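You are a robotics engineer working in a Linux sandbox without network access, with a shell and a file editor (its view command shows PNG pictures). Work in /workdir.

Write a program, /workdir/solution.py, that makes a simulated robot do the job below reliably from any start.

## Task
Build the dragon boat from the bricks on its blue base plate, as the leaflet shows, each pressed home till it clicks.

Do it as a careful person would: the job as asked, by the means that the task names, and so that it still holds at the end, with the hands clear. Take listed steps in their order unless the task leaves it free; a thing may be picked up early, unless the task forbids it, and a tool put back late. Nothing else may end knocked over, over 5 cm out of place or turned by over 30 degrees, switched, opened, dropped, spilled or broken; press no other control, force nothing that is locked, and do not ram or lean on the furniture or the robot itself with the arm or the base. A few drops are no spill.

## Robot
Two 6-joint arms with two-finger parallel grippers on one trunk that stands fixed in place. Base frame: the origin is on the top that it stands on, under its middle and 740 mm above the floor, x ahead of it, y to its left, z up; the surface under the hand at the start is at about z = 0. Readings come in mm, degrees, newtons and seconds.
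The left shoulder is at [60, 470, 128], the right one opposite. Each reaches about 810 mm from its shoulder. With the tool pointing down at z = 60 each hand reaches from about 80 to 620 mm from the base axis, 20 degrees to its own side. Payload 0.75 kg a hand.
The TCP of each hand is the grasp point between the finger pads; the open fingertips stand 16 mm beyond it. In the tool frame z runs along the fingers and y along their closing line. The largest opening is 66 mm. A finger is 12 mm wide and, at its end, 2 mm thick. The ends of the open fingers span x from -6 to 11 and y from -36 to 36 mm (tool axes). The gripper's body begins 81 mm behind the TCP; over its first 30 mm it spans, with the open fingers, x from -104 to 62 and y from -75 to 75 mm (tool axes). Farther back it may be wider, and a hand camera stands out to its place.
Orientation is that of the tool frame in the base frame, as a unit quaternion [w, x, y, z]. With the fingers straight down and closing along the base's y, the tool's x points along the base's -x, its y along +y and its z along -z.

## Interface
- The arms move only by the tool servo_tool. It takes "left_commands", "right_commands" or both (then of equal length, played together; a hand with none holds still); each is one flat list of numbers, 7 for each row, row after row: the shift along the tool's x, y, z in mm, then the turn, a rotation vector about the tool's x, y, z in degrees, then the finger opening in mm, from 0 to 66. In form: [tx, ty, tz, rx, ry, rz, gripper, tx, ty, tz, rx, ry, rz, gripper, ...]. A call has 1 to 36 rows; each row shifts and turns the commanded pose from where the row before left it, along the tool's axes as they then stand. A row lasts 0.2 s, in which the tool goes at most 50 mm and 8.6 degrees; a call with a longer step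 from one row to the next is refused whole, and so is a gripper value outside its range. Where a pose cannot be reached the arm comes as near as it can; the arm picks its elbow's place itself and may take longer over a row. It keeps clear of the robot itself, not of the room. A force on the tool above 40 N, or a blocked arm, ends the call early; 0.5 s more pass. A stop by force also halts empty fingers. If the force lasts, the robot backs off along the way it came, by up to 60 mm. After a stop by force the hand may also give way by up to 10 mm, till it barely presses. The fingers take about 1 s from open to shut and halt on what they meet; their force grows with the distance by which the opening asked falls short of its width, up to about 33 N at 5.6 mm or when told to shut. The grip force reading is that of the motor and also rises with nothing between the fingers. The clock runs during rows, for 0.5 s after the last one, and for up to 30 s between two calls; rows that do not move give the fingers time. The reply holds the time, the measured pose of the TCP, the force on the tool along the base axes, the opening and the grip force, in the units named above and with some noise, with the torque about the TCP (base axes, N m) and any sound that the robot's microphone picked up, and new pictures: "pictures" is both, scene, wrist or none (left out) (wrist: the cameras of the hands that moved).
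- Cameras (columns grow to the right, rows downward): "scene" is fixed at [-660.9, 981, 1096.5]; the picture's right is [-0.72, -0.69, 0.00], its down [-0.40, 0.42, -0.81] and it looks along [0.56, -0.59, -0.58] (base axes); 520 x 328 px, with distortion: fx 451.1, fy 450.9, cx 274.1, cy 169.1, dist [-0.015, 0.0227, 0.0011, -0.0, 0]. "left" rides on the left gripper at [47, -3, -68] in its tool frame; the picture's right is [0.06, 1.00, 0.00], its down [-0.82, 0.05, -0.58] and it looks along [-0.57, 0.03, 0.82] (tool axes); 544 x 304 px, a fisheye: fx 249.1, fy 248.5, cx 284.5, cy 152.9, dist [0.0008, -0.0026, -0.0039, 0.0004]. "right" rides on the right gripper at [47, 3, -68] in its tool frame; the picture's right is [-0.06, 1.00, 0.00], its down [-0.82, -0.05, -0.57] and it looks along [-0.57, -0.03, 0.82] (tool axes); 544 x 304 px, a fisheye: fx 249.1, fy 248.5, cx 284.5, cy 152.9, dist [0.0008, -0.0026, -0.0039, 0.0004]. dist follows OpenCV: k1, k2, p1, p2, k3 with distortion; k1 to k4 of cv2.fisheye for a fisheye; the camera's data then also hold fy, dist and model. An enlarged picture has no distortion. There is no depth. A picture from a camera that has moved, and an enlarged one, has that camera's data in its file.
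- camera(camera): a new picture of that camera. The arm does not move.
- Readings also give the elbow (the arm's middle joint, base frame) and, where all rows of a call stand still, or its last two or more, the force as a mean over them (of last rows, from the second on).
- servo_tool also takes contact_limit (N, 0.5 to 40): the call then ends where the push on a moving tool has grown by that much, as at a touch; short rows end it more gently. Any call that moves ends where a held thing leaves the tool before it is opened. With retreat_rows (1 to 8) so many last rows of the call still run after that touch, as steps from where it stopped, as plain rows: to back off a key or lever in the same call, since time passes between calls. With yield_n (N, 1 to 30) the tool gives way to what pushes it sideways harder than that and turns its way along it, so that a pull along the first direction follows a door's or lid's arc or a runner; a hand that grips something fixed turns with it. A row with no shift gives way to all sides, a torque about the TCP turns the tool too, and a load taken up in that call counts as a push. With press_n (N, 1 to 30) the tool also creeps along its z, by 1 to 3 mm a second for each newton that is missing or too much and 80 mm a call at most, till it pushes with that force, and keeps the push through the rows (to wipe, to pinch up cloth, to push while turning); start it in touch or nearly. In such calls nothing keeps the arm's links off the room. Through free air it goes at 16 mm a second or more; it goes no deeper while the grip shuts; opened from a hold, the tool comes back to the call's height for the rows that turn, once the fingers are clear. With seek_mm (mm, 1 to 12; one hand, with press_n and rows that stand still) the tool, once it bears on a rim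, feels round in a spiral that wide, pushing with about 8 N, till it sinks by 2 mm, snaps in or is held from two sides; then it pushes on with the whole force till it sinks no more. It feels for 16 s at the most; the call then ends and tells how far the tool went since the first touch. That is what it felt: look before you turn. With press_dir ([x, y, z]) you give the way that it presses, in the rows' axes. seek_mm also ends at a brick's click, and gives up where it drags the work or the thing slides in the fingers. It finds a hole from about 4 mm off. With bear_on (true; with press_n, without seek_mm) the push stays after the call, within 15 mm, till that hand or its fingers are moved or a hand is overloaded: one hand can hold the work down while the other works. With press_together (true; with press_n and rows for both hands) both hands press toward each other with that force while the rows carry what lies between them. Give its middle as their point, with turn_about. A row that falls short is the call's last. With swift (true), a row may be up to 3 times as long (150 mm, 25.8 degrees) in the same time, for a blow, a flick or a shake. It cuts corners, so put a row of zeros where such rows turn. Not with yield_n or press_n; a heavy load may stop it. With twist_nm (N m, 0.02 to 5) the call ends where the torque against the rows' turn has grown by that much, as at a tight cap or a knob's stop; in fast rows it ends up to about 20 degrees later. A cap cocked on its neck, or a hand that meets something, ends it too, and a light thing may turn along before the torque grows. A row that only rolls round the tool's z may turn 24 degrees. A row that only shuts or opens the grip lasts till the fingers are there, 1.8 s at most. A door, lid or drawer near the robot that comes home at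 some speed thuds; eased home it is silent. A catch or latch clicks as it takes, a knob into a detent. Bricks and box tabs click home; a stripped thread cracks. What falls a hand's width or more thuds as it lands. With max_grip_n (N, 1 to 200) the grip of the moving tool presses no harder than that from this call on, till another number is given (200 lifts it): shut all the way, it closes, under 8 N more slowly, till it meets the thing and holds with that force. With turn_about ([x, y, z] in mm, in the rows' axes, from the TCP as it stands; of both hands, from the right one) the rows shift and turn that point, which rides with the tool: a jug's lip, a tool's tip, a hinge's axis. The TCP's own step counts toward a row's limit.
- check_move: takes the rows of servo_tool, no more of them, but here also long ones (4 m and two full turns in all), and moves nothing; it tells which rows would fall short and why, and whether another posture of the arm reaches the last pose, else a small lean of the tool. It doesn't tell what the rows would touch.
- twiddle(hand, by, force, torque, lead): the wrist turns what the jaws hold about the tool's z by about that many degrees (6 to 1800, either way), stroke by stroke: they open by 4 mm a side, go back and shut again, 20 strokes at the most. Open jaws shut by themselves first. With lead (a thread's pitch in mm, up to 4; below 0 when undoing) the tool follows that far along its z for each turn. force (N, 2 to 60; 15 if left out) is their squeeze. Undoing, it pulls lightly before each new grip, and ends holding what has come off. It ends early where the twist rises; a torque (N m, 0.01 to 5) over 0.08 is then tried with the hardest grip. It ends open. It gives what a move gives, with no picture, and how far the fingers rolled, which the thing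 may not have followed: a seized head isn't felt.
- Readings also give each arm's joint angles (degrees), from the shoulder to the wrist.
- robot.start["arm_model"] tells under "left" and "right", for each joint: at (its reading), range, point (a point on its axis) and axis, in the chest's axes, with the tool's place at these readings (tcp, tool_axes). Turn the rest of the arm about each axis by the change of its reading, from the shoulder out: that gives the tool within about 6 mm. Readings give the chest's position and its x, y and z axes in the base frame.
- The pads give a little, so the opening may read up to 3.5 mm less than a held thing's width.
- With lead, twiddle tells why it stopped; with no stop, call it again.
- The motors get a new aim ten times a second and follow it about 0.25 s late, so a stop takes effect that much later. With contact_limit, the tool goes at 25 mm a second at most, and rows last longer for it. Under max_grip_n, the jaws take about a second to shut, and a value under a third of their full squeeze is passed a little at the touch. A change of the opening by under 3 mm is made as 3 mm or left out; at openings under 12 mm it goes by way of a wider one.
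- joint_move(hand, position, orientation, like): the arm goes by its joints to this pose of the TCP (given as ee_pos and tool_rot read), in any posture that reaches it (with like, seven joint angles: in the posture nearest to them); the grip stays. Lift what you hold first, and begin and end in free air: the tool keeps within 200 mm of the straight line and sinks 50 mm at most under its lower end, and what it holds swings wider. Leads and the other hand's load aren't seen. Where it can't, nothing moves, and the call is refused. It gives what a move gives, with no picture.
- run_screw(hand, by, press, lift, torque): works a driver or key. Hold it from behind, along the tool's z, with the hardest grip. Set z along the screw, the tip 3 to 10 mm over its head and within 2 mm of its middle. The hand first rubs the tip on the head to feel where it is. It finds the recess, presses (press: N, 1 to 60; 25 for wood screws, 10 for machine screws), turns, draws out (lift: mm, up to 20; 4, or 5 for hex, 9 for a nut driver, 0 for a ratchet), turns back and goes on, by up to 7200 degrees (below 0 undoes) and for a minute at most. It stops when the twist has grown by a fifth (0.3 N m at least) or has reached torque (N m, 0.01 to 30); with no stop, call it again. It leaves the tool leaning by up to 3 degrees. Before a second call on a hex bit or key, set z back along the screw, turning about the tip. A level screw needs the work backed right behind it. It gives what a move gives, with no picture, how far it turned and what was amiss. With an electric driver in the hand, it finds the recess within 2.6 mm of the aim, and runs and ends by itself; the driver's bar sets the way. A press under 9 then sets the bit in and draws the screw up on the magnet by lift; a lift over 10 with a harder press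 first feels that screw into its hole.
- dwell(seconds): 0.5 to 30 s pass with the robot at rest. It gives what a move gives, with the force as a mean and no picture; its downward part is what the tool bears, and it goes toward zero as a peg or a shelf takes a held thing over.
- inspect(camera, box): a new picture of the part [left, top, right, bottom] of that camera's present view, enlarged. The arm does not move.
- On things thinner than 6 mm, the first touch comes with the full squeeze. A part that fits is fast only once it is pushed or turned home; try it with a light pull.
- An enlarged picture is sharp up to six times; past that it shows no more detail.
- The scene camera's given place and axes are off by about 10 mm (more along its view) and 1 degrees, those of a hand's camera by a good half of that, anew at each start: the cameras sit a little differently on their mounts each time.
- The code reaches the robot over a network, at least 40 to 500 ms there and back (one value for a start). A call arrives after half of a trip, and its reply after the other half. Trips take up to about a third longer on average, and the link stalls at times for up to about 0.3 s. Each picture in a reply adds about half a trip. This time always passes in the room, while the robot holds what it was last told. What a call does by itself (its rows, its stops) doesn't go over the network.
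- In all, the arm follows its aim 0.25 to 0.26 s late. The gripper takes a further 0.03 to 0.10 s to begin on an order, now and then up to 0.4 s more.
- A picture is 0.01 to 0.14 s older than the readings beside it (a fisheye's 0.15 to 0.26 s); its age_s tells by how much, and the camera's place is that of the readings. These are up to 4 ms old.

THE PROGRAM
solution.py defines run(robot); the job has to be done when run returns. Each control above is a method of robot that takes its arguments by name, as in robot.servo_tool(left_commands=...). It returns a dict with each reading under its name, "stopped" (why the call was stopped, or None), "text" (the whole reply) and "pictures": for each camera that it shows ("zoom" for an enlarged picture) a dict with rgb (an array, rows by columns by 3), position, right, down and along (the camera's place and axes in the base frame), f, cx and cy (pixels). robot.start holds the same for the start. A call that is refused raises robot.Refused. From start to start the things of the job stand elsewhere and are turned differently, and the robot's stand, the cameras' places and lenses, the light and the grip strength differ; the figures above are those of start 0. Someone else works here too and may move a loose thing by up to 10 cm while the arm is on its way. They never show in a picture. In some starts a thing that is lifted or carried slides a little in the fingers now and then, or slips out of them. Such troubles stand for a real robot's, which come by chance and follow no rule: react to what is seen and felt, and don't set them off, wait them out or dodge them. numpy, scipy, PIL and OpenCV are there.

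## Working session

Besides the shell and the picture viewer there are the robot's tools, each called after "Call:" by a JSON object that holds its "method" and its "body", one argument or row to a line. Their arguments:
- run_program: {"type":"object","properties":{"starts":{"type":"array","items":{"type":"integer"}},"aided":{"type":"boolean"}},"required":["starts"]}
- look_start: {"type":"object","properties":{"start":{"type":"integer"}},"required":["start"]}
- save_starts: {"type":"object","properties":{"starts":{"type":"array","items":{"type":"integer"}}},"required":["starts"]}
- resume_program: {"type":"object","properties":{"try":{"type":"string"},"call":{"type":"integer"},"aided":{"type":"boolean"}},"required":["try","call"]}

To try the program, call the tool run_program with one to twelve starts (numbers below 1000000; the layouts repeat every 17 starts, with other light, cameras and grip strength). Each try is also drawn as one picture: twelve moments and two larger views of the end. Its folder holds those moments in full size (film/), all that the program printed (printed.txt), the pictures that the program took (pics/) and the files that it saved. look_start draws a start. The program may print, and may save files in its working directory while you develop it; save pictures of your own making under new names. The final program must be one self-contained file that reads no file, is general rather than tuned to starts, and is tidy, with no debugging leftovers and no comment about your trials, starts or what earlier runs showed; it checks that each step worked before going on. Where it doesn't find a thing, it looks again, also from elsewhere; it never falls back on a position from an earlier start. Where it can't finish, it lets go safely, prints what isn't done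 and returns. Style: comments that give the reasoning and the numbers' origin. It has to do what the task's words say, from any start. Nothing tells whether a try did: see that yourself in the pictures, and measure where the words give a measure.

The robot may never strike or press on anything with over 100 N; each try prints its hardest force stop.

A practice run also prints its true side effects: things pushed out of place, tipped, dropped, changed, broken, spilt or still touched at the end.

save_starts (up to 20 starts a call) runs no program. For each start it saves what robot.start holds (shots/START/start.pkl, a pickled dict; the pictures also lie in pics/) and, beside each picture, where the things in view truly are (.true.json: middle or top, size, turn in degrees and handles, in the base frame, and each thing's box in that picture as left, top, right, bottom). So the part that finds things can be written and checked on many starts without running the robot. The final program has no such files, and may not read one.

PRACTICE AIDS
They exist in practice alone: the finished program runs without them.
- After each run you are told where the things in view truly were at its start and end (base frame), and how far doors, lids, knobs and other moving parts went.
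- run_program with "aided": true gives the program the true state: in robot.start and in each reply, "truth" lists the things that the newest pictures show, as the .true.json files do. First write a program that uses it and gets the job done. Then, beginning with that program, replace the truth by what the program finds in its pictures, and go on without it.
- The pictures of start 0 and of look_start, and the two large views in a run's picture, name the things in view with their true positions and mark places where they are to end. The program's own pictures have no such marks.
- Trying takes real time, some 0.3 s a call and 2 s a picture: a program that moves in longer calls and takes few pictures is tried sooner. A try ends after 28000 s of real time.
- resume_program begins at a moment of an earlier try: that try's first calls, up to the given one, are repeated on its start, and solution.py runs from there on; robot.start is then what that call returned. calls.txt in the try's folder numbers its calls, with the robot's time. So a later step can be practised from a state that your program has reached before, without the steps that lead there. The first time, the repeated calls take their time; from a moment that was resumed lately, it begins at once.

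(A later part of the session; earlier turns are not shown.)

```bash
cd /workdir && cat dev/src/60_scene* dev/src/70_plan*
```

```text
# ---------------------------------------------------------------- the scene
MAT_HALF = np.array([160.0, 380.0])     # half the mat's depth and width, from pictures


def inside(T, half, points):
    """How far (mm) points lie inside the rectangle of that half size about T; negative outside."""
    return (half - np.abs(apply(inverse(T), points)[..., :2])).min(-1)


def like(T, kind, other):
    """Of the poses in which a part looks as it does at T, the one turned most like `other`."""
    return max((T @ turn(z=a) for a in kind.turns), key=lambda X: X[:3, 0] @ other[:3, 0])


def find_mat(pictures):
    """The pose of the mat-sized rectangle that takes in most grey and least else."""
    cell, found = 4, []
    grid = np.mgrid[0:700:cell, -600:600:cell, MAT:MAT + 1].reshape(3, 700 // cell, -1).transpose(1, 2, 0)
    greys = [has_colour(picture.rgb, 'grey').astype(np.float32) * 2 - 1 for picture in pictures]
    for yaw in np.arange(-4, 4.1, 0.5):     # the robot stands nearly square to the table
        votes, looks = 0, 1e-3
        for picture, grey in zip(pictures, greys):
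            points = apply(inverse(picture.eye) @ turn(z=yaw), grid)
            shown = picture.shows(points)
            votes, looks = votes + shown * picture.sample(grey, picture.project(points)), looks + shown
        size = tuple(int(2 * half / cell) + 1 for half in MAT_HALF[::-1])
        share = cv2.blur(votes / looks, size, borderType=cv2.BORDER_CONSTANT)
        found.append((share.max(), turn(z=yaw) @ shift(*grid.reshape(-1, 3)[share.argmax()])))
    return max(found, key=lambda entry: entry[0])[1]


class Scene:
    """What is where, as last seen. `built` and `todo` list kinds with their poses on the plate;
    `lost` is where a brick last was that has gone missing since the last search."""

    def __init__(self):
        self.plate = self.mat = self.lost = None
        self.loose, self.built, self.todo = [], [], leaflet_slots()
        self.boat, self.bricks = Shape().add(BASE, np.eye(4)), Shape()

    def add_built(self, part):
        self.loose.remove(part)
        self.built.append(self.todo.pop(0))
        self.boat.add(*self.built[-1])
        self.bricks.add(*self.built[-1])

    def add_loose(self, new):
        if self.bricks.holds(apply(inverse(self.plate), new.middle)):
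            return
        # Two bricks' middles are never nearer than the 16 mm that the slimmest is wide.
        self.loose = [part for part in self.loose if norm(part.middle - new.middle) > 14] + [new]
        # One more than the leaflet needs means that the one seen longest ago has been moved.
        for part in self.of_kind(new.kind)[:-self.wanted(new.kind)]:
            self.loose.remove(part)

    def lose(self, part):
        self.loose.remove(part)
        self.lost = part.middle

    def of_kind(self, kind):
        return [part for part in self.loose if part.kind is kind]

    def wanted(self, kind):
        return sum(other is kind for other, _ in self.todo)

    def slot_for(self, kind):
        return next(slot for other, slot in self.todo if other is kind)

    def missing(self):
        return [kind for kind in KINDS if len(self.of_kind(kind)) < self.wanted(kind)]

    def over_plate(self, point, margin=0):
        return inside(self.plate, BASE.half, point) > -margin

    def ground(self, points):
        """The height of the mat or the table under points."""
        return MAT * (inside(self.mat, MAT_HALF, points) > 0)

    def parts(self, skip=None):
        """Every part with its pose; `skip` is a loose one, or the boat, to be left out."""
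        parts = [(part.kind, part.T) for part in self.loose if part is not skip]
        if self.plate is not None and skip is not self.boat:
            parts += [(BASE, self.plate)] + [(kind, self.plate @ slot) for kind, slot in self.built]
        return parts

    def obstacles(self, skip):
        """Boxes round all that a hand must keep off, as (poses of their middles, half sizes)."""
        boxes = [(np.eye(4), [50, 50, 1000])]      # the robot's mast
        if self.mat is not None:
            # The leaflet's board stands 12 mm behind the mat and leans back by 30 degrees.
            boxes.append((self.mat @ shift(MAT_HALF[0] + 12, 0, 0) @ turn(y=30) @ shift(x=50), [50, 320, 330]))
        for kind, T in self.parts(skip):
            half_height = (kind.height + STUD_H) / 2
            boxes.append((T @ shift(z=half_height), [*kind.half, half_height]))
        return np.array([T for T, _ in boxes]), np.array([half for _, half in boxes], float)

    def room(self, poses, points, skip=None):
        """For each pose, how near (mm) the points riding on it come to any obstacle; negative inside one."""
        boxes, halves = self.obstacles(skip)
        rooms = []
        for T in poses:
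            gaps = np.abs((apply(T, points) - boxes[:, None, :3, 3]) @ boxes[:, :3, :3]) - halves[:, None]
            rooms.append((norm(np.maximum(gaps, 0)) + np.minimum(gaps.max(2), 0)).min())
        return np.array(rooms)

    def note_bricks(self, picture, level=0):
        """Brings the upright loose bricks up to date from a picture: those on the mat, or at that level on the boat."""
        kinds = [kind for kind in KINDS if self.wanted(kind)]
        found = recognise(picture, kinds, MAT + level, apply(self.plate, self.boat.studs))
        for kind, T, _ in sorted(found, key=lambda entry: entry[2]):
            if not level or self.over_plate(T[:3, 3]):
                self.add_loose(Part(kind, T))

    def clues(self, picture, kind, skip=None):
        """What may belong to a brick of that kind and to no known part: edges, pixels of its colour,
        and the pixels that are clear of other bricks."""
        bricks, plate = np.zeros((2, *picture.free.shape), bool)
        for other, T in self.parts(skip):
            # Grown by 9 pixels, some 5 mm, for what two looks may differ by.
            known = plate if other is BASE else bricks
            known |= grown(outline_mask(picture, other, T), 9) & has_colour(picture.rgb, other.colour)
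        colour = has_colour(picture.rgb, kind.colour) & ~bricks & ~plate
        solid = ~grown(~colour, 2)      # without glints and thin fringes
        return edge_map(picture) * grown(solid, 4), colour, ~grown(bricks, 3)

    def find_strays(self, picture, kind):
        """Yields bricks of that kind that the picture seems to show in any attitude, and that are not known."""
        edges, colour, clear = self.clues(picture, kind)
        pixels = strays(edges * clear, picture.f / (picture.eye[2, 3] - MAT))
        # The leaflet, just behind the mat, has pictures of bricks.
        pixels = pixels[apply(inverse(self.mat), picture.on_level(pixels, MAT + 10))[:, 0] < MAT_HALF[0] + 8]
        for pixel in pixels[:6]:
            points = [picture.on_level([pixel], MAT + height)[0] for height in (10, 35, 60, 90)]
            points = points[:1] + [point for point in points[1:] if self.over_plate(point, 10)]
            T, _ = match_anyhow(picture, kind, edges, colour, points)
            if T is not None and all(norm(part.middle - Part(kind, T).middle) > 14 for part in self.loose):
                yield Part(kind, T)

    def find_again(self, picture, part):
        """The pose, in any attitude, of a part that lies about where it was seen; None if it does not show."""
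        edges, colour, _ = self.clues(picture, part.kind, part)
        T, quality = match_anyhow(picture, part.kind, edges, colour, [part.middle])
        return T if quality > 0.66 else None

    def blue_match(self, picture, plate, pixels, blue):
        """How well the pixels that are blue agree with the plate lying at that pose (0 to 1)."""
        points = apply(inverse(plate), picture.on_level(pixels, plate[2, 3] + PLATE_H))
        bare = inside(np.eye(4), BASE.half, points) > 0
        bare[bare] = ~self.bricks.hides(points[bare], apply(inverse(plate), picture.eye[:3, 3]))
        return (bare & blue).sum() / max((bare | blue).sum(), 1)

    def grid_guess(self, picture):
        """A level pose near the plate's last one that lines up with the blue studs now in view."""
        marks = stud_marks(picture, self.plate[2, 3] + BASE.studs[0, 2])
        marks = marks[has_colour(np.median(rim_colours(picture, marks), 1), 'blue')] if len(marks) else marks
        level = flat(*self.plate[:3, 3], heading(self.plate))
        spots = apply(inverse(level), marks) @ [1, 1j, 0]
        steps = (spots[:, None] - spots).ravel()
        # Fourth powers make the steps to all four neighbours point the same way.
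        twist = np.angle((steps[np.abs(np.abs(steps) - PITCH) < 2] ** 4).sum(), deg=True) / 4
        level = level @ turn(z=twist)
        phases = np.exp(2j * np.pi * (apply(inverse(level), marks)[:, :2] / PITCH - 0.5)).sum(0)
        return level @ shift(*np.angle(phases) / (2 * np.pi) * PITCH)

    def plate_guesses(self, picture):
        if not self.built:
            for _, T, _ in recognise(picture, [BASE]):
                yield like(T, BASE, turn(z=-90) if self.plate is None else self.plate)
        if self.plate is not None:
            yield self.plate
            yield self.grid_guess(picture)

    def note_boat(self, picture):
        """Brings the plate's pose up to date from a picture. Returns whether the picture shows it."""
        picture = copy.copy(picture)
        for part in self.loose:
            picture.cover(apply(inverse(picture.eye) @ part.T, part.kind.extremes))
        pixels = np.argwhere(picture.free[::8, ::8])[:, ::-1] * 8
        blue = has_colour(picture.rgb[pixels[:, 1], pixels[:, 0]], 'blue')
        unmoved = None
        for T in self.plate_guesses(picture):
            # The studs fit just as well a whole pitch off; the blue outline tells which place is right.
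            for _ in range(12):
                T, quality = fit_in_place(picture, self.boat, T, (5, 5, 5, 3, 3, 3))
                if unmoved is None and quality > 0.75 and self.plate is not None and off_by(T, self.plate) < 6:
                    unmoved = T
                tries = [T] + [T @ shift(*PITCH * np.array(way)) for way in SIDEWAYS]
                match = [self.blue_match(picture, X, pixels, blue) for X in tries]
                if max(match) < match[0] + 0.01:
                    break
                T = tries[np.argmax(match)]
            if quality > 0.6 and match[0] > 0.7 and blue.sum() > 60:
                self.plate = T
                return True
        # Close to a tall boat little blue shows, and that in shadow; but then its bricks leave no doubt.
        if unmoved is not None and self.built:
            self.plate = unmoved
        return self.plate is not None and self.plate is unmoved


# ---------------------------------------------------------------- planning
ABOVE = 30      # height from which a brick is lined up: its underside clears a neighbour's studs (23.6)


def grip_at(point, yaw=0, tilt=0):
    """The tool's pose in a part's frame: the fingertips at that point, leaning about their closing line."""
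    return flat(*point, yaw) @ DOWN @ turn(y=tilt) @ shift(*-TIP)


def tilt_of(G):
    """How far a tool leans about its closing line; positive with the camera's side up."""
    return np.degrees(np.arctan2(G[2, 0], -G[2, 2]))


def grip_point(kind):
    """Where the fingertips hold a brick: over the middle of what will bear it, and above the studs beside
    its place. Only the thin oars have to be taken a little lower than those studs' tops."""
    return np.array([-PITCH / 2 if kind.columns == 3 else 0, 0, 3.7 if kind is BROWN else 7])


def width_in(kind, grip):
    """A part's size along the closing line."""
    return np.ptp(kind.extremes @ grip[:3, 1])


def quarters(T):
    """How many quarter turns a part is from standing upright."""
    return round(lean(T) / 90)


def fit_to_press(kind, grip):
    """Whether a brick so held can be pressed home: upright, across its rows and near the right point."""
    off = np.abs(apply(grip, TIP) - grip_point(kind))
    return lean(grip) > 172 and abs(grip[1, 1]) > 0.97 and off[0] < 6 and off[2] < (2 if kind is BROWN else 5)


def can_work(arm, G):
    """Whether the arm reaches a tool pose and the way in to it."""
    return arm.reaches(G) and arm.reaches(G @ shift(z=-45))


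def can_press(arm, kind, grip, place):
    return fit_to_press(kind, grip) and can_work(arm, place @ grip)


def opening_for(scene, G, width, part=None):
    """The widest opening, 3 to 8 mm a side, that leaves the hand clear of other things, and the room left."""
    for opening in np.minimum(width + np.array([16, 12, 9, 6]), 66):
        room = scene.room([G, G @ shift(z=-15)], hand_points(opening), part).min()
        if room > 2.5:
            break
    # A brick may be seen up to 5 mm too low, and the hand that follows it is then no lower in truth.
    points = apply(G, hand_points(opening))
    return opening, min(room, (points[:, 2] - scene.ground(points)).min() + 5)


def letting_go(kind, grip):
    """How to set a part so held on a level surface, so that it ends as near upright as the hand's bulk allows.

    Returns its pose as the fingers open and once it has settled, with the fingertips over the origin,
    and how far its middle sinks in between.
    """
    tilts = tilt_of(grip) + np.arange(0, 360, 2)
    ups = np.array([np.sin(np.radians(tilts)), 0 * tilts, -np.cos(np.radians(tilts))])    # in the tool frame
    body, hand = shift(*-TIP) @ inverse(grip), hand_points(width_in(kind, grip) + 8) - TIP
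    floors = (apply(body, kind.extremes) @ ups).min(0)
    heights = apply(body, [0, 0, kind.height / 2]) @ ups - floors
    options = []
    # The hand has to stay above the surface even if it leans 3 degrees (0.05) more than meant.
    for start in np.flatnonzero((hand @ ups + 0.05 * hand[:, 2:] > np.minimum(floors, -1)).all(0)):
        end = start
        # It rolls downhill, and on over any ridge within 12 degrees, such as its studs' rims.
        while (lower := min((end, *range(end - 6, end + 7)), key=lambda n: heights[n % len(tilts)])) != end:
            end = lower
        end %= len(tilts)
        options.append((round(abs(wrap(2 * end)) / 90), heights[start] - heights[end], start, end))
    _, fall, *ends = min(options)
    return *(shift(z=-floors[n]) @ DOWN @ turn(y=tilts[n]) @ body for n in ends), fall


class Hold:
    """A way for an arm to take a part. `T` is the part's pose, turned as the grip has it."""

    def __init__(self, arm, part, T, grip):
        self.arm, self.part, self.T, self.grip = arm, part, T, grip

    def gets_on(self, place):
        """Whether it serves to press the brick home at that place, or to turn a toppled one toward upright."""
        if quarters(self.T) == 0:
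            return can_press(self.arm, self.part.kind, self.grip, place)
        return quarters(letting_go(self.part.kind, self.grip)[1]) < quarters(self.T)


def grips(kind, T):
    """Yields ways to grip a part that lies at T, in its own frame.

    An upright one is taken from above; a leaning hand reaches farther, and a crosswise one may fit where the
    other does not. A toppled one is taken along a level line across it, about which the hand can then turn
    it: the hand may lean by 50 degrees toward its camera and by 38 toward its housing.
    """
    point, yaws = grip_point(kind), np.arange(0, 360, 90)
    if quarters(T) == 0:
        for yaw, tilt in itertools.product(yaws, (0, 15, -15, 30, -30)):
            yield grip_at(point * [yaw % 180 == 0, 1, 1], yaw, tilt)
        return
    for yaw in yaws + (kind.form == 'round') * np.degrees(np.arctan2(T[2, 1], T[2, 0])):
        middle = [point[0] * (yaw % 180 == 0), 0, kind.height / 2]
        square = T @ grip_at(middle, yaw)
        if abs(square[2, 1]) < 0.5:
            yield from (grip_at(middle, yaw, tilt - tilt_of(square)) for tilt in (0, 20, 30, 38, -25, -40, -50))


def holds(arms, part):
    """Yields the ways to take a brick that are within reach."""
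    for T in (part.T @ turn(z=angle) for angle in part.kind.turns):
        for grip in grips(part.kind, T):
            if width_in(part.kind, grip) < (64 if quarters(T) else 56):
                yield from (Hold(arm, part, T, grip) for arm in arms if can_work(arm, T @ grip))


def choose_hold(scene, arms, parts, berth):
    """The best way to take one of the parts, given where the plate is to lie; None if there is none."""
    options = []
    for hold in (hold for part in parts for hold in holds(arms, part)):
        arm, kind, G = hold.arm, hold.part.kind, hold.T @ hold.grip
        room, place = opening_for(scene, G, width_in(kind, hold.grip), hold.part)[1], berth @ scene.slot_for(kind)
        # In rising order of weight: little wrist roll and lean, the brick and its place near the arm, room
        # for the fingers, no need to pass it on; for a toppled one a short fall, and headway.
        cost = (abs(arm.backward(G)[5]) / 50 + (180 - lean(G)) / 5 + norm(G[:3, 3] - arm.shoulder) / 100
                + 10 * max(0, 2.5 - room) + 50 * (not hold.gets_on(place)))
        if quarters(hold.T):
            release, settled, fall = letting_go(kind, hold.grip)
            cost += (180 - lean(release @ hold.grip)) / 3 + 6 * fall + 100 * quarters(settled)
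        else:
            cost += norm(place[:3, 3] - arm.shoulder) / 10
        if room > -3:
            options.append((cost, hold))
    return min(options, key=lambda option: option[0])[1] if options else None


def lies_well(scene, plate, margin):
    """Whether the plate lies level with the mat under the boat's whole keel and that far round it."""
    keel = apply(plate, [[x, 0, 0] for x in (-6 * PITCH, 6 * PITCH)])
    return lean(plate) < 2.5 and inside(scene.mat, MAT_HALF, keel).min() > margin


def in_the_way(scene, plate):
    """The loose bricks that are within 6 mm of the plate's outline, were it to lie there."""
    return [part for part in scene.loose
            if inside(plate, BASE.half, apply(part.T, part.kind.outline[::3])).max() > -6]


def choose_berth(scene, arms):
    """Where the plate is to lie: where it is, if no press can tip it there and all its places are in reach.
    Else near there, square between the arms, with few bricks to be cleared."""
    # The keel is a pitch wide to either side, and a plate that is still bare will creep by some 12 mm.
    if lies_well(scene, scene.plate, PITCH + 12 * (not scene.built)) and all(
            any(can_work(arm, scene.plate @ slot @ grip_at(grip_point(kind), yaw)) for arm in arms for yaw in (0, 180))
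            for kind, slot in scene.todo):
        return scene.plate
    options = []
    for x, y, yaw in itertools.product(range(180, 290, 5), range(-120, 121, 10), range(-115, -64, 5)):
        T = flat(x, y, MAT, yaw)
        if lies_well(scene, T, PITCH + 20):
            options.append((norm(T[:2, 3] - scene.plate[:2, 3]) + 2 * abs(y) + 1.5 * abs(yaw + 90), T))
    options.sort(key=lambda option: option[0])
    _, berth = min(options[:600], key=lambda option: option[0] + 60 * len(in_the_way(scene, option[1])))
    return like(berth, BASE, scene.plate)


def choose_boat_grip(scene, arms, berth):
    """An arm, a grip on the plate and the opening that passes round it: by four rows of its middle studs
    while it is bare, later by a brick near its middle."""
    ways = [(slot @ grip_at(grip_point(kind), yaw), 42) for kind, slot in scene.built for yaw in (0, 180)
            if kind is not BROWN] or [(grip_at((0, 0, PLATE_H + 0.8), yaw), 61) for yaw in range(0, 360, 90)]
    options = []
    for arm, (grip, opening) in itertools.product(arms, ways):
        ends = ((scene.plate @ grip, None if scene.built else scene.boat), (berth @ grip, scene.boat))
        if all(can_work(arm, G) and scene.room([G], hand_points(opening), skip)[0] > 2 for G, skip in ends):
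            cost = abs(arm.backward(berth @ grip)[5]) + norm(scene.plate[:3, 3] - arm.shoulder) + 5 * norm(grip[:2, 3])
            options.append((cost, arm, grip, opening))
    return min(options, key=lambda option: option[0])[1:] if options else None


def free_spots(scene, arm, near, berth):
    """Yields the load's poses, as it is let go and once it has settled, at free spots on the mat that the arm
    can reach; those nearest to a point first."""
    kind, grip = arm.load.kind, inverse(arm.load.T)
    release, settled, _ = letting_go(kind, grip)
    x, y = np.mgrid[-MAT_HALF[0]:MAT_HALF[0]:10, -MAT_HALF[1]:MAT_HALF[1]:10]
    points = apply(scene.mat, np.c_[x.ravel(), y.ravel(), 0 * x.ravel()])
    points = points[scene.room([shift(*point) for point in points], [[0, 0, 3]]) > kind.half.min() + 6]
    outline, hand = apply(settled, kind.outline[::2]), hand_points(width_in(kind, grip) + 8)
    for point, yaw in itertools.product(points[np.argsort(norm(points - near))], range(0, 360, 30)):
        T = flat(*point, yaw)
        if (inside(scene.mat, MAT_HALF, apply(T, outline)).min() > 4 and can_work(arm, T @ release @ grip)
                and inside(berth, BASE.half, apply(T, outline)).max() < -12
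                and scene.room([T], outline)[0] > 6 and scene.room([T @ release @ grip], hand)[0] > 4):
            yield T @ release, T @ settled


def choose_spot(scene, arms, arm, berth):
    """Where to put down the arm's load: if possible where an arm can get on with it, even if it ends 8 mm
    farther from that arm than meant. The plate lies, or is to lie, at `berth`."""
    kind = arm.load.kind
    place = berth @ scene.slot_for(kind)
    spots = list(itertools.islice(free_spots(scene, arm, (2 * place[:3, 3] + arm.tool[:3, 3]) / 3, berth), 1500))
    for spot in spots[::3]:
        for hold in holds(arms, Part(kind, spot[1])):
            G = hold.T @ hold.grip
            if (hold.gets_on(place) and opening_for(scene, G, width_in(kind, hold.grip))[1] > 2.5
                    and can_work(hold.arm, shift(*8 * unit(G[:3, 3] - hold.arm.shoulder)) @ G)):
                return spot
    return spots[0] if spots else None
```

```bash
cd /workdir && sed -n 1,260p dev/src/80_builder*
```

```text
# ---------------------------------------------------------------- building
# Looks that cover the mat and its surroundings; each takes in about 300 mm.
SURVEY = [np.array([x, side * y, MAT]) for side in (1, -1)
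          for x, y in ((190, 70), (190, 210), (230, 350), (400, 350), (400, 210), (400, 70))]
# (distance, yaw, tilt) of the looks at the plate that tell the arms' errors: they work every joint.
CALIBRATION_VIEWS = ((270, 0, (0, 0)), (230, 60, (0, 0)), (230, -60, (0, 0)), (230, 0, (18, 0)), (230, 0, (-18, 0)),
                     (240, 20, (0, -20)), (230, -20, (0, 15)), (240, 120, (0, -10)), (240, -120, (0, -10)))
# Resting on the studs, a brick is STUD_H above its place. Within about 0.5 mm of it, their rounded tops let it
# drop by 0.9 mm: below this height it has caught.
CAUGHT = 3.6
# Where it is slid to, in two rounds (mm along and across the boat): its place as seen, then all round that.
FEELING = (((0, 0), (-0.9, 0)), ((0, 0.8), (0.9, 0), (0, -0.8), (-0.9, 0)))


class Unfinished(Exception):
    """The job cannot be carried on."""


def offset(T, slot):
    """How far a pose on the plate is from a slot: along the boat, across it and up."""
    return T[:3, 3] - slot[:3, 3]


class Builder:
    def __init__(self, robot):
        self.scene, self.link = Scene(), Link(robot)
        self.arms = [Arm(self.link, 'left'), Arm(self.link, 'right')]
        self.fast = 0       # the link's count of clicks when the last brick had been built in
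        self.well_calibrated = False

    # ------------------------------------------------------------ getting about

    def go(self, arm, goal, with_boat=False):
        """Moves to a pose, as low as leaves 12 mm between the hand, its load and all that is known."""
        scene, points = self.scene, hand_points(max(arm.grip, arm.opening))
        if arm.load:
            points = np.vstack([points, apply(arm.load.T, arm.load.kind.outline[::3])])
        if with_boat:
            points = np.vstack([points, apply(inverse(arm.tool) @ scene.plate, BASE.outline[::3])])
        routes = []
        for swerve, height in itertools.product((False, True), np.arange(min(arm.tool[2, 3], goal[2, 3]), 330, 8)):
            route = [shift(z=max(0, height - T[2, 3])) @ T for T in (arm.tool, goal)]
            if swerve:      # to where the hand has room to turn, between the mast and the leaflet
                route[1:1] = [shift(x=np.clip(T[0, 3], 210, 330) - T[0, 3]) @ T for T in route]
            poses = route[:1] + [T for leg in zip(route, route[1:]) for T in arm.line(*leg, 80)]
            room = scene.room(poses, points, scene.boat if with_boat else None).min()
            routes.append((round(min(room, 12)) - 5 * sum(not arm.reaches(T, 0) for T in poses), route))
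            if routes[-1][0] == 12:
                break
        for T in max(routes, key=lambda entry: entry[0])[1] + [goal]:
            if off_by(arm.tool, T) > 3:
                arm.move(T, 60 if with_boat else 150)

    def park(self, arm):
        home = flat(260, 340 * arm.sign, 220, 0) @ DOWN
        if off_by(arm.tool, home) > 40:
            self.go(arm, home)

    def travel(self, arm, goal):
        """Only one arm is over the work at a time."""
        self.park(next(other for other in self.arms if other is not arm))
        self.go(arm, goal)

    def nearest(self, point):
        return min(self.arms, key=lambda arm: (not arm.load, norm(point - arm.shoulder)))

    # ------------------------------------------------------------ looking

    def look_at(self, arm, target, distance=260, yaw=0, tilt=(0, 0)):
        """A wide picture of the target, or None if the arm has no safe pose for it."""
        for T in arm.viewpoints(target, distance, yaw, tilt):
            if arm.reaches(T) and T[2, 3] > 90 and self.scene.room([T], hand_points(66))[0] > 20:
                self.travel(arm, T)
                return arm.look(WIDE)
        return None

    def find_boat(self):
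        """Looks for the plate where it last was, then all over the mat, following any blue that shows."""
        scene = self.scene
        for target in ([] if scene.plate is None else [scene.plate[:3, 3]]) + SURVEY:
            for _ in range(2):
                picture = self.look_at(self.nearest(target), target, 290)
                if picture is None:
                    break
                if scene.note_boat(picture):
                    return picture
                blue = np.argwhere(has_colour(picture.rgb, 'blue') & (picture.free > 0))[:, ::-1]
                if len(blue) < 2000:
                    break
                target = np.median(picture.on_level(blue, MAT), 0)
                if scene.plate is not None:
                    scene.plate = pose(scene.plate[:3, :3], target)
        raise Unfinished('the base plate is not to be found')

    def calibrate(self):
        """Works out each camera's mount from its fingers, and the joints' errors from looks at the plate."""
        for arm in self.arms:
            self.park(arm)
            for distance in (230, 180, 280, 200):
                self.look_at(arm, SURVEY[1] * [1.5, arm.sign, 1], distance)
                if find_fingers(arm):
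                    break
            else:
                raise Unfinished(f'the {arm.side} camera does not show its fingers')
        self.find_boat()
        sightings, worst = [], 0
        for arm, view in itertools.product(self.arms, CALIBRATION_VIEWS):
            picture = self.look_at(arm, self.scene.plate[:3, 3], *view)
            if picture and self.scene.note_boat(picture):
                sightings.append((arm, arm.joints, inverse(picture.eye) @ self.scene.plate))
                self.scene.plate, worst = solve_arms(self.arms, [sightings])
            elif picture:
                self.find_boat()
        self.well_calibrated = all(sum(seer is arm for seer, _, _ in sightings) >= 6 for arm in self.arms)
        if worst > 3:
            # The plate was moved between two of the looks, or one of them misled: find out which.
            groupings = ([[sightings[:n], sightings[n:]] for n in range(1, len(sightings))]
                         + [[sightings[:n] + sightings[n + 1:]] for n in range(len(sightings))])
            solve_arms(self.arms, min(groupings, key=lambda series: solve_arms(self.arms, series)[1]))
            self.find_boat()

    def survey(self):
        pictures = []
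        for target in SURVEY[::-1]:
            picture = self.look_at(self.nearest(target), target)
            if picture:
                self.scene.note_bricks(picture)
                pictures.append(picture)
        self.scene.mat = find_mat(pictures)
        for picture in pictures:
            self.note_strays(picture)

    def note_strays(self, picture):
        """Takes a second, slanting look at whatever in a picture may be a missing brick that does not stand
        upright. It looks at the studs or at the hollow underside, for from above the two are easily confused."""
        scene = self.scene
        for kind in scene.missing():
            for stray in scene.find_strays(picture, kind):
                arm = self.nearest(stray.middle)
                yaw = (np.degrees(np.arctan2(stray.T[1, 2], stray.T[0, 2])) - arm.outward(stray.middle) + 90) % 180 - 90
                second = self.look_at(arm, stray.middle, 200, yaw, (0, -25))
                T = scene.find_again(second, stray) if second else None
                if T is not None:
                    scene.add_loose(Part(kind, T))
                if kind not in scene.missing():
                    break

    def search(self):
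        """Looks for missing bricks: first round where one was lost, then everywhere."""
        scene, targets = self.scene, SURVEY
        if scene.lost is not None:
            lost, scene.lost = np.r_[scene.lost[:2], MAT], None
            targets = [lost] + sorted([lost + 70 * np.array(way) for way in SIDEWAYS] + SURVEY,
                                      key=lambda target: (self.nearest(target) is not self.nearest(lost),
                                                          norm(target - lost)))
        # Light glares on a brick from one side only, so a second round looks from another.
        for yaw, target in itertools.product((0, 50), targets):
            picture = self.look_at(self.nearest(target), target, 290 if scene.over_plate(target, 40) else 260, yaw)
            if picture:
                if scene.over_plate(target, 60) and scene.note_boat(picture):
                    scene.note_bricks(picture, scene.todo[0][1][2, 3])
                scene.note_bricks(picture)
                self.note_strays(picture)
            if not scene.missing():
                return

    def watch_boat(self, arm):
        """A close picture that shows the boat where it was."""
        before, picture = self.scene.plate, arm.look(CLOSE)
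        if not self.scene.note_boat(picture) or off_by(self.scene.plate, before) > 12:
            raise Mishap('the boat is not where it was seen')
        return picture

    def watch(self, arm):
        """The load's pose on the plate. One picture shows both, so the arm's errors drop out."""
        self.watch_boat(arm)
        if arm.load.doubts:
            raise Mishap(f'the {arm.load.kind.name} does not show in the fingers')
        return inverse(self.scene.plate) @ arm.held

    # ------------------------------------------------------------ handling

    def take(self, parts, berth):
        """Closes in on the handiest of the parts, looking again at each stage, and grips and lifts it."""
        scene = self.scene
        neighbours = [other for other in scene.loose if any(norm(other.middle - part.middle) < 70 for part in parts)]
        hold = choose_hold(scene, self.arms, parts, berth) or choose_hold(scene, self.arms, neighbours, berth)
        if hold is None:
            scene.lose(parts[0])
            raise Mishap(f'the {parts[0].kind.name} cannot be reached where it was seen')
        arm, part, T, grip, kind = hold.arm, hold.part, hold.T, hold.grip, hold.part.kind
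        width = width_in(kind, grip)
        arm.grip = 66
        self.travel(arm, T @ grip @ shift(z=-45))
        picture = arm.look(CLOSE)
        found = [X for _, X, _ in recognise(picture, [kind], T[2, 3]) if off_by(like(X, kind, T), T) < 20]
        found = found[0] if found else scene.find_again(picture, part)
        if found is not None:
            if off_by(like(found, kind, T), T) > 20:
                part.T = found
                raise Mishap(f'the {kind.name} lies otherwise than it was seen')
            T = like(found, kind, T)
        arm.grip = opening_for(scene, T @ grip, width, part)[0]
        for height in (45, 24, 0):
            # The tighter the opening, the truer the aim has to be.
            within = min(1.5, (arm.grip - width) / 2 - 0.5)
            for _ in range(4):
                if height < 45:
                    arm.move(T @ grip @ shift(z=-height), 60, within=0.7 * within)
                    picture = arm.look(CLOSE)
                T, quality = fit_in_place(picture, kind, T, (3,) * 6)
                if quality < 0.55:
                    scene.lose(part)
                    raise Mishap(f'the {kind.name} is not where it was seen')
                part.T, miss = T, off_by(arm.tool, T @ grip @ shift(z=-height))
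                if height == 45 or miss < within:
                    break
            else:
                if miss > 4:
                    raise Mishap(f'the fingers do not get down to the {kind.name}')
        # Closing centres the part and squares it to the pads; the rest of its offset stays.
        rest = six(inverse(arm.tool) @ T @ grip) * [1, 0, 1, 0, 1, kind.form == 'round']
        opening = arm.grip
        arm.set_grip(0)
        if abs(arm.opening + PADS - width) > 3.5:
            arm.set_grip(opening)
            raise Mishap(f'the fingers did not close properly on the {kind.name}')
        scene.loose.remove(part)
        arm.load = Part(kind, nudge(rest) @ inverse(grip))
        arm.move(shift(z=ABOVE) @ arm.tool, 80)
        arm.look(CLOSE)

    def let_go(self, arm, play, T):
        """Opens by that much more than the load is wide and draws clear. The load is expected to stay at T."""
        part, arm.load = Part(arm.load.kind, T), None
        self.scene.loose.append(part)
        arm.set_grip(min(arm.opening + PADS + play, 66))
        arm.move(arm.tool @ shift(z=-ABOVE), 60)
        return part

    def put_down(self, arm, berth):
        scene, kind = self.scene, arm.load.kind
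        spot = choose_spot(scene, self.arms, arm, berth)
        if spot is None:
            raise Unfinished(f'there is no room to put down the {kind.name}')
        release, settled = spot
        self.travel(arm, shift(z=ABOVE) @ release @ inverse(arm.load.T))
        scene.note_bricks(arm.look(CLOSE))
        if scene.room([settled], kind.outline)[0] < 2:
            raise Mishap(f'something lies where the {kind.name} was to be put down')
        arm.move(shift(z=-1.5) @ release @ inverse(arm.load.T), 50)
        self.let_go(arm, 8, settled)
        scene.note_bricks(arm.look(CLOSE))

    def carry_boat(self, berth):
        """Lifts the plate, with whatever is built on it, and lays it at the berth."""
        scene = self.scene
        choice = choose_boat_grip(scene, self.arms, berth)
```

```bash
cd /workdir && sed -n 261,520p dev/src/80_builder*; cat dev/src/90_run*; cat dev/debug.py; cat dev/lib.py
```

```text
        if choice is None:
            raise Unfinished('the base plate lies where it can neither be built on nor be moved')
        arm, grip, opening = choice
        arm.grip = opening
        self.travel(arm, scene.plate @ grip @ shift(z=-45))
        self.watch_boat(arm)
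        for height in (10, 10, 0, 0):
            arm.move(scene.plate @ grip @ shift(z=-height), 60, within=0.8)
            self.watch_boat(arm)
        arm.set_grip(0)
        try:
            if arm.opening < opening - 15:
                raise Mishap('the fingers did not close properly on the boat')
            held = inverse(arm.tool) @ scene.plate
            arm.move(shift(z=12) @ arm.tool, 40)
            scene.plate = arm.tool @ held
            self.go(arm, shift(z=12) @ berth @ inverse(held), with_boat=True)
            arm.move(berth @ inverse(held), 40)
            scene.plate = berth
        finally:
            arm.set_grip(opening + 1)
        arm.move(shift(z=45) @ arm.tool, 60)
        self.find_boat()
        if not scene.built:
            scene.plate = like(scene.plate, BASE, turn(z=-90))
            if not self.well_calibrated:
                # It lay too far from one arm for most of the looks. Now both can take them: begin afresh.
                scene.mat, scene.loose = None, []

    # ------------------------------------------------------------ pressing home

    def line_up(self, arm, place):
        """Brings the load to a pose on the plate by eye."""
        for _ in range(4):
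            arm.move(self.scene.plate @ place @ inverse(arm.load.T), 60, within=1.3)
            miss = off_by(self.watch(arm), place)
            if not fit_to_press(arm.load.kind, inverse(arm.load.T)):
                raise Mishap(f'the {arm.load.kind.name} has slid in the fingers')
            if miss < 1.8:
                return
        if miss > 5:
            raise Mishap(f'the {arm.load.kind.name} does not line up with its place')

    def slide(self, arm, slot, spot, low):
        """Slides the load on the studs to a spot near its place, going by the joints' readings.
        Returns whether it dropped below the height `low` on the way."""
        plate = self.scene.plate
        for number in range(6):
            T = inverse(plate) @ arm.held
            off = offset(T, slot)
            way = spot - off[:2]
            if off[2] < low and norm(off[:2]) < 1.3:
                return True
            if norm(way) < 0.3 or number == 5:
                return False
            # Friction holds it back by about a millimetre, and going a little too far does no harm.
            way += (0.5 if number else 1.0) * unit(way)
            arm.rub(plate[:2, :2] @ way, wrap(heading(slot) - heading(T)), afresh=number == 0)

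    def find_studs(self, arm, slot):
        """Slides the load over the studs till it drops onto them. Returns whether it seems to have."""
        for number in range(len(FEELING) + 1):
            off = offset(self.watch(arm), slot)
            if off[2] < CAUGHT and norm(off[:2]) < 0.8:
                return True
            if number == len(FEELING) or norm(off[:2]) > 5:
                return False
            if number or off[2] > STUD_H:
                # Perhaps it hardly touches. In free air a newton would take it about a millimetre lower.
                arm.bear(1.5 + max(0, off[2] - STUD_H))
                off = offset(inverse(self.scene.plate) @ arm.held, slot)
            if any(self.slide(arm, slot, spot, min(off[2] - 0.4, CAUGHT)) for spot in FEELING[number]):
                return True

    def drive_home(self, arm, slot):
        """Pushes ever harder till the load clicks. Returns False if it still stands on top of the studs."""
        def height():
            return offset(inverse(self.scene.plate) @ arm.held, slot)[2]

        def has_sunk():
            # Studs that have not caught give by 0.4 mm at most. No mishap is raised here: lifting a brick
            # that is half way home would lift the boat.
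            self.scene.note_boat(arm.look(CLOSE))
            return height() < max(start - 0.55, 2.0)

        start, fast, force = height(), self.link.fast, 14
        while not arm.push(self.scene.plate @ slot @ inverse(arm.load.T), force) and self.link.fast <= fast:
            more = min(6, 38 - arm.force, 44 - force)     # a reading of 40 N would stop the arm
            if more < 1.5 or force > 25 and not has_sunk():
                break
            force += more
        return self.link.fast > fast or has_sunk()

    def press_home(self, arm):
        scene = self.scene
        kind, slot = scene.todo[0]
        # The brick lands a little toward the head, so that its drop can be felt against the height it
        # had there. That also keeps it from rubbing down a neighbour and shoving the light plate about.
        beside = scene.bricks.holds([apply(slot, kind.corners)[:, 0].min() - 2, 0, slot[2, 3] + kind.height / 2])
        start = shift(x=2.0 if beside else 1.5) @ slot
        self.travel(arm, shift(z=ABOVE) @ scene.plate @ start @ inverse(arm.load.T))
        self.watch(arm)
        if beside:
            self.line_up(arm, shift(z=ABOVE - 3) @ start)
        for _ in range(4):
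            self.line_up(arm, shift(z=STUD_H + 3) @ start)
            arm.touch_down(scene.plate @ shift(z=STUD_H) @ start @ inverse(arm.load.T))
            home = self.find_studs(arm, slot) and self.drive_home(arm, slot)
            arm.ease()
            if home:
                # Beside an oar the fingers stand between studs, and would jam on them if opened wider.
                return self.confirm(self.let_go(arm, 1.8 if kind is BROWN else 12, scene.plate @ slot))
        raise Mishap(f'the {kind.name} does not find its studs')

    def hover(self, spot, height, opening):
        """Brings the handiest pair of fingertips over a pose on the plate. Returns the arm and its grip there."""
        plate = self.scene.plate
        arm, grip = min(((arm, spot @ grip_at((0, 0, 0), yaw)) for arm in self.arms for yaw in (0, 180)),
                        key=lambda way: (not can_work(way[0], plate @ way[1]), off_by(way[0].tool, plate @ way[1])))
        arm.grip = opening
        self.travel(arm, plate @ grip @ shift(z=-height))
        return arm, grip

    def tamp(self, kind, slot):
        """Presses a brick with a fingertip on each of a column's two studs, at both ends of what bears it."""
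        columns = [x for x in kind.studs[:, 0] if self.scene.boat.holds(apply(slot, [x, 0, -2]))]
        for x in {min(columns), max(columns)}:
            arm, grip = self.hover(slot @ shift(x, 0, kind.height + STUD_H), 20, opening=PITCH - 3)
            for height in (20, 7):
                arm.move(self.scene.plate @ grip @ shift(z=-height), 60, within=1.0)
                self.watch_boat(arm)
            fast = self.link.fast
            for force in (10, 18, 26):
                if arm.push(self.scene.plate @ grip, force) or self.link.fast > fast:
                    break
            arm.ease()
            arm.move(shift(z=20) @ arm.tool, 60)

    def confirm(self, part):
        """Checks that a brick that lies at its place is level with it and has clicked; if not, presses it again."""
        scene = self.scene
        kind, slot = scene.todo[0]
        for tamped in range(3):
            arm, _ = self.hover(slot @ shift(*grip_point(kind)), ABOVE, opening=44)
            seen = like(inverse(scene.plate) @ part.T, kind, slot)
            picture = self.watch_boat(arm)
            T, quality = max((fit_in_place(picture, kind, scene.plate @ X, (3,) * 6) for X in (slot, seen)),
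                             key=lambda entry: entry[1])
            if quality < 0.45:
                scene.lose(part)
                raise Mishap(f'the {kind.name} does not show at its place')
            part.T, off = T, offset(inverse(scene.plate) @ T, slot)
            if off[2] < 1.2 and norm(off[:2]) < 1.5 and (self.link.fast > self.fast or tamped == 2):
                self.fast = self.link.fast
                return scene.add_built(part)
            if off[2] > 2.5 and (tamped or norm(off[:2]) > 1):
                return self.take([part], scene.plate)
            if tamped < 2:
                self.tamp(kind, slot)
        raise Mishap(f'the {kind.name} does not go home')

    # ------------------------------------------------------------ the job

    def step(self):
        """Does the one thing that is due next, going by what is held and where things were last seen."""
        scene = self.scene
        kind, slot = scene.todo[0]
        berth = choose_berth(scene, self.arms)
        holder = next((arm for arm in self.arms if arm.load), None)
        placed = [part for part in scene.of_kind(kind)
                  if off_by(like(part.T, kind, scene.plate @ slot), scene.plate @ slot) < 8]
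        # Bricks that have fallen on the plate, or that lie where it has to go, are cleared first.
        clutter = ([part for part in scene.loose if scene.over_plate(part.middle)]
                   or berth is not scene.plate and in_the_way(scene, berth))
        if holder:
            if (berth is scene.plate and not clutter and holder.load.kind is kind and holder.load.doubts < 3
                    and can_press(holder, kind, inverse(holder.load.T), berth @ slot)):
                self.press_home(holder)
            else:
                self.put_down(holder, berth)
        elif scene.lost is not None or not scene.of_kind(kind):
            self.search()
            if not scene.of_kind(kind):
                raise Unfinished(f'no {kind.name} is to be found')
        elif placed:
            self.confirm(placed[0])
        elif clutter or berth is scene.plate:
            self.take(clutter or scene.of_kind(kind), berth)
        else:
            self.carry_boat(berth)

    def finish(self):
        """Presses the top of each tower if a joint has been heard to pop, and takes a last look at the boat."""
        scene = self.scene
        tops = [(kind, slot) for kind, slot in scene.built if not any(map(scene.bricks.holds, apply(slot, kind.studs)))]
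        for kind, slot in tops:
            if self.link.fast < len(scene.built):
                self.tamp(kind, slot)
        picture = self.find_boat()
        for kind, slot in tops:
            T, quality = fit_in_place(picture, kind, scene.plate @ slot, (1,) * 6)
            if quality < 0.45 or off_by(T, scene.plate @ slot) > 3:
                raise Unfinished(f'the {kind.name} no longer shows at its place')
        if self.link.fast < len(scene.built):
            raise Unfinished('all bricks are in their places, but not all were heard to click')

    def recover(self):
        """Draws clear after a mishap, and finds out what is still held and where the boat is."""
        for arm in self.arms:
            if arm.tool[2, 3] < 200:
                arm.back_off()
            if arm.load and arm.opening < 10:       # no brick is under 15 mm wide
                self.scene.lost, arm.load = arm.held[:3, 3], None
                arm.set_grip(66)
        self.find_boat()

    def build(self):
        scene, troubled, tries = self.scene, False, 0
        while True:
            # Righting a toppled brick, or clearing a berth for the plate, takes a dozen steps.
            done, tries = len(scene.built), tries + 1
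            if tries > 24:
                raise Unfinished('too many tries have come to nothing')
            try:
                if troubled:
                    self.recover()
                troubled = False
                if scene.mat is None:
                    self.calibrate()
                    self.survey()
                elif scene.todo:
                    self.step()
                else:
                    return self.finish()
            except Mishap as mishap:
                print(f'Trying again: {mishap}.')
                troubled = True
            tries *= len(scene.built) == done

    def withdraw(self):
        """Puts down what is held, and takes the hands clear."""
        for arm in self.arms:
            try:
                if arm.load:
                    self.put_down(arm, self.scene.plate)
                self.park(arm)
            except (Mishap, Unfinished) as reason:
                print(f'The {arm.side} hand stays where it is: {reason}.')


def run(robot):
    builder = Builder(robot)
    try:
        builder.build()
        print('The dragon boat is built.')
    except Unfinished as reason:
        print(f'Not finished: {reason}.')
        if builder.scene.todo:
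            print('Still to be put on:', ', '.join(kind.name for kind, _ in builder.scene.todo) + '.')
    builder.withdraw()


# ---- development only
import pickle, time, os
np.set_printoptions(precision=1, suppress=True, linewidth=250)
LOG=open('log.txt','w'); B=[None]; CALLS=[0]; LAST=[{'clock':0}]; META={}; Q=[0,0]; NM=[0]
LIMIT=[20,2500,5]
def log(*a): print('%4d'%CALLS[0],*a,file=LOG,flush=True)
def hook(cls,name,before=None,after=None):
    f=getattr(cls,name) if cls else globals()[name]
    def g(*a,**k):
        if before: before(*a,**k)
        try: r=f(*a,**k)
        except (Mishap,Unfinished) as e:
            if not hasattr(e,'logged'): e.logged=1; log('  !!',name,e)
            raise
        if after: after(r,*a,**k)
        return r
    setattr(cls,name,g) if cls else globals().__setitem__(name,g)
def extra(r): return [l[:170] for l in r['text'].split('\n') if l.startswith('heard')]+([r['stopped'][:150]] if r.get('stopped') else [])
def called(r,link,control,**k):
    if 'clock' in r: LAST[0]=r
    x=extra(r)
    if x: log('   send',control,'t%.0f'%LAST[0]['clock'],x)
hook(Link,'call',before=lambda *a,**k:CALLS.__setitem__(0,CALLS[0]+1),after=called)
hook(Builder,'__init__',after=lambda r,s,robot:B.__setitem__(0,s))
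def keep(p,arm,box,**k):
    sc=B[0].scene; p.n=CALLS[0]
    cv2.imwrite('p%04d.jpg'%p.n,p.rgb[...,::-1],[1,96])
    META[p.n]=dict(f=p.f,c=p.centre,eye=p.eye,tool=arm.tool,mount=arm.mount,opening=arm.opening,side=arm.side,plate=sc.plate,built=len(sc.built),load=arm.load and (arm.load.kind.name,arm.load.T),loose=[(q.kind.name,q.T) for q in sc.loose],mat=sc.mat,offsets=arm.offsets)
hook(Arm,'look',after=keep)
_fit=fit
def fit(*a,**k):
    r=_fit(*a,**k); Q[0]=max(Q[0],r[1]); return r
hook(Arm,'track_load',before=lambda a,p:Q.__setitem__(0,0),after=lambda r,a,p:setattr(a,'q',Q[0]))
_fip=fit_in_place
def fit_in_place(p,shape,T,spread,**o):
    r=_fip(p,shape,T,spread,**o); Q[1]=r[1]; return r
def inhand(arm):
    g=inverse(arm.load.T); return np.r_[apply(g,TIP)-grip_point(arm.load.kind),np.degrees(g[:2,2])]
def rel(arm):
    sc=B[0].scene; slot=sc.todo[0][1]; T=inverse(sc.plate)@arm.held; return np.r_[offset(T,slot),six(T@inverse(slot))[3:]]
def F(a): return LAST[0].get(a.side+'_wrist_force')
hook(Builder,'watch',after=lambda r,s,arm:log('    rel',rel(arm),'hand',inhand(arm),'q %.2f %.2f'%(arm.q,Q[1]),'plate',six(s.scene.plate)[[0,1,2,5]]))
hook(Scene,'add_built',before=lambda s,p:log('  BUILT',len(s.built)+1,six(inverse(s.plate@s.todo[0][1])@like(p.T,p.kind,s.plate@s.todo[0][1])),'fast',B[0].link.fast,'t%.0f'%LAST[0]['clock'],'%.2f'%Q[1]))
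def chosen(h,*a):
    if h: log('take',h.arm.side,h.part.kind.name,h.T[:3,3],'up',h.T[2,:3],'yaw %.0f'%heading(h.T),'tilt %.0f'%tilt_of(h.T@h.grip),'rel %.0f'%tilt_of(h.grip))
hook(None,'choose_hold',after=chosen)
def took(r,s,*a):
    for arm in s.arms:
        if arm.load: log('    held',inhand(arm),'q %.2f'%arm.q,'g',arm.opening)
hook(Builder,'take',after=took)
hook(Builder,'press_home',before=lambda s,a:log('press',a.side,a.load.kind.name))
hook(Builder,'put_down',before=lambda s,a,b:log('put_down',a.side,a.load.kind.name))
hook(None,'choose_spot',after=lambda r,*a:r and log('   spot',r[0][:3,3],'lean %.0f -> %.0f'%(lean(r[0]),lean(r[1]))))
hook(Builder,'carry_boat',before=lambda s,b:log('carry_plate',six(s.scene.plate),six(b)),after=lambda r,s,b:log('  plate',six(s.scene.plate)))
hook(Builder,'calibrate',after=lambda r,s:log('calibrated',six(s.scene.plate),[a.offsets for a in s.arms]))
hook(Builder,'survey',after=lambda r,s:log('survey',len(s.scene.loose),'missing',[k.name for k in s.scene.missing()]))
hook(Builder,'search',before=lambda s:log('search',[k.name for k in s.scene.missing()],s.scene.lost),after=lambda r,s:log('  searched',[k.name for k in s.scene.missing()]))
hook(Scene,'find_again',after=lambda r,s,p,part:log('  again',part.kind.name,part.middle,part.T[2,:3],'->',r is not None and (Part(part.kind,r).middle,r[2,:3])))
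hook(Builder,'find_boat',after=lambda r,s:log('find_boat',six(s.scene.plate)))
hook(Builder,'tamp',before=lambda s,k,slot:log('tamp',k.name))
hook(Builder,'recover',before=lambda s:NM.__setitem__(0,NM[0]+1))
def brake(s):
    if os.path.exists('/workdir/STOP') or NM[0]>LIMIT[2] or len(s.scene.built)>=LIMIT[0] or LAST[0]['clock']>LIMIT[1]: raise Unfinished('stopped for development')
hook(Builder,'step',before=brake)
def relq(a): return rel(a)[[0,1,2,5]] if a.load else ''
hook(Arm,'rub',after=lambda r,a,w,y,afresh:log('   rub','*' if afresh else ' ',(inverse(B[0].scene.plate)[:2,:2]@w),'->',relq(a),'lead',(a.aim-a.joints)[3:]))
hook(Arm,'touch_down',after=lambda r,a,g:log('   touch','F',F(a)))
hook(Arm,'bear',after=lambda r,a,f:log('   bear %.1f'%f,relq(a)))
hook(Arm,'push',after=lambda r,a,g,f:log('   push %.0f'%f,'F',F(a),relq(a),'fast',a.link.fast,'t%.0f'%LAST[0]['clock']))
_run=run
def run(robot):
    t=time.process_time()
    try: _run(robot)
    finally: pickle.dump(META,open('meta.pkl','wb')); log('cpu %.0f'%(time.process_time()-t),'t%.0f'%LAST[0]['clock'])
import glob,pickle,sys,time,json
exec(''.join(open(f).read() for f in sorted(glob.glob('/workdir/dev/src/[1-8]*.py'))))
sys.path.insert(0,'/workdir/dev')
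from mont import mont
np.set_printoptions(precision=2,suppress=True,linewidth=200)
def draw(pic,items,scale=1,crop=None,gamma=0.8):
    im=np.clip((pic.rgb[...,::-1]/255.)**gamma*255,0,255).astype(np.uint8)
    im=cv2.resize(im,None,fx=scale,fy=scale,interpolation=cv2.INTER_CUBIC); allp=[]
    for it in items:
        sh,T=it[:2]; idx=visible_edges(pic,sh,T); uv=(pic.project(apply(T,sh.points[idx]))+0.5)*scale-0.5; allp.append(uv)
        for u in uv: cv2.circle(im,tuple((u*16).astype(int)),10,(255,0,255) if getattr(sh,'colour','')not in('red','blue') else (0,255,255),-1,cv2.LINE_AA,4)
    if crop:
        uv=np.vstack(allp); a=np.maximum(uv.min(0)-crop,0).astype(int); b=(uv.max(0)+crop).astype(int); im=im[a[1]:b[1],a[0]:b[0]]
    return im
KN={k.name:k for k in KINDS+(BASE,)}
def load(run,n):
    """Picture n of a run, with its record and a Scene as it then was."""
    if run not in METAS: METAS[run]=pickle.load(open('/workdir/runs/%s/meta.pkl'%run,'rb'))
    m=METAS[run][n]; e=m['eye']
    p=Picture(dict(rgb=cv2.imread('/workdir/runs/%s/p%04d.jpg'%(run,n))[...,::-1].copy(),f=m['f'],cx=m['c'][0],cy=m['c'][1],right=e[:3,0],down=e[:3,1],along=e[:3,2],position=e[:3,3]))
    for side in (1,-1): p.cover(apply(inverse(m['mount']),np.vstack([finger_corners(m['opening'],side,b) for b in (0,60)])))
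    sc=Scene(); sc.plate=m['plate']; sc.mat=m['mat']; sc.loose=[Part(KN[k],T) for k,T in m['loose']]
    for _ in range(m["built"]): q=Part(sc.todo[0][0],np.eye(4)); sc.loose.append(q); sc.add_built(q)
    return p,m,sc
METAS={}
def show(run,n,scale=1):
    p,m,sc=load(run,n); E=inverse(p.eye)
    items=[(q.kind,E@q.T) for q in sc.loose]+([(sc.boat,E@sc.plate)] if sc.plate is not None else [])
    if m['load'] and m['load'][0] in KN: items.append((KN[m['load'][0]],inverse(m['mount'])@m['load'][1]))
    im=draw(p,items,scale); cv2.putText(im,'%s %d'%(run,n),(5,20),0,0.6,(0,0,255),2); return im
```

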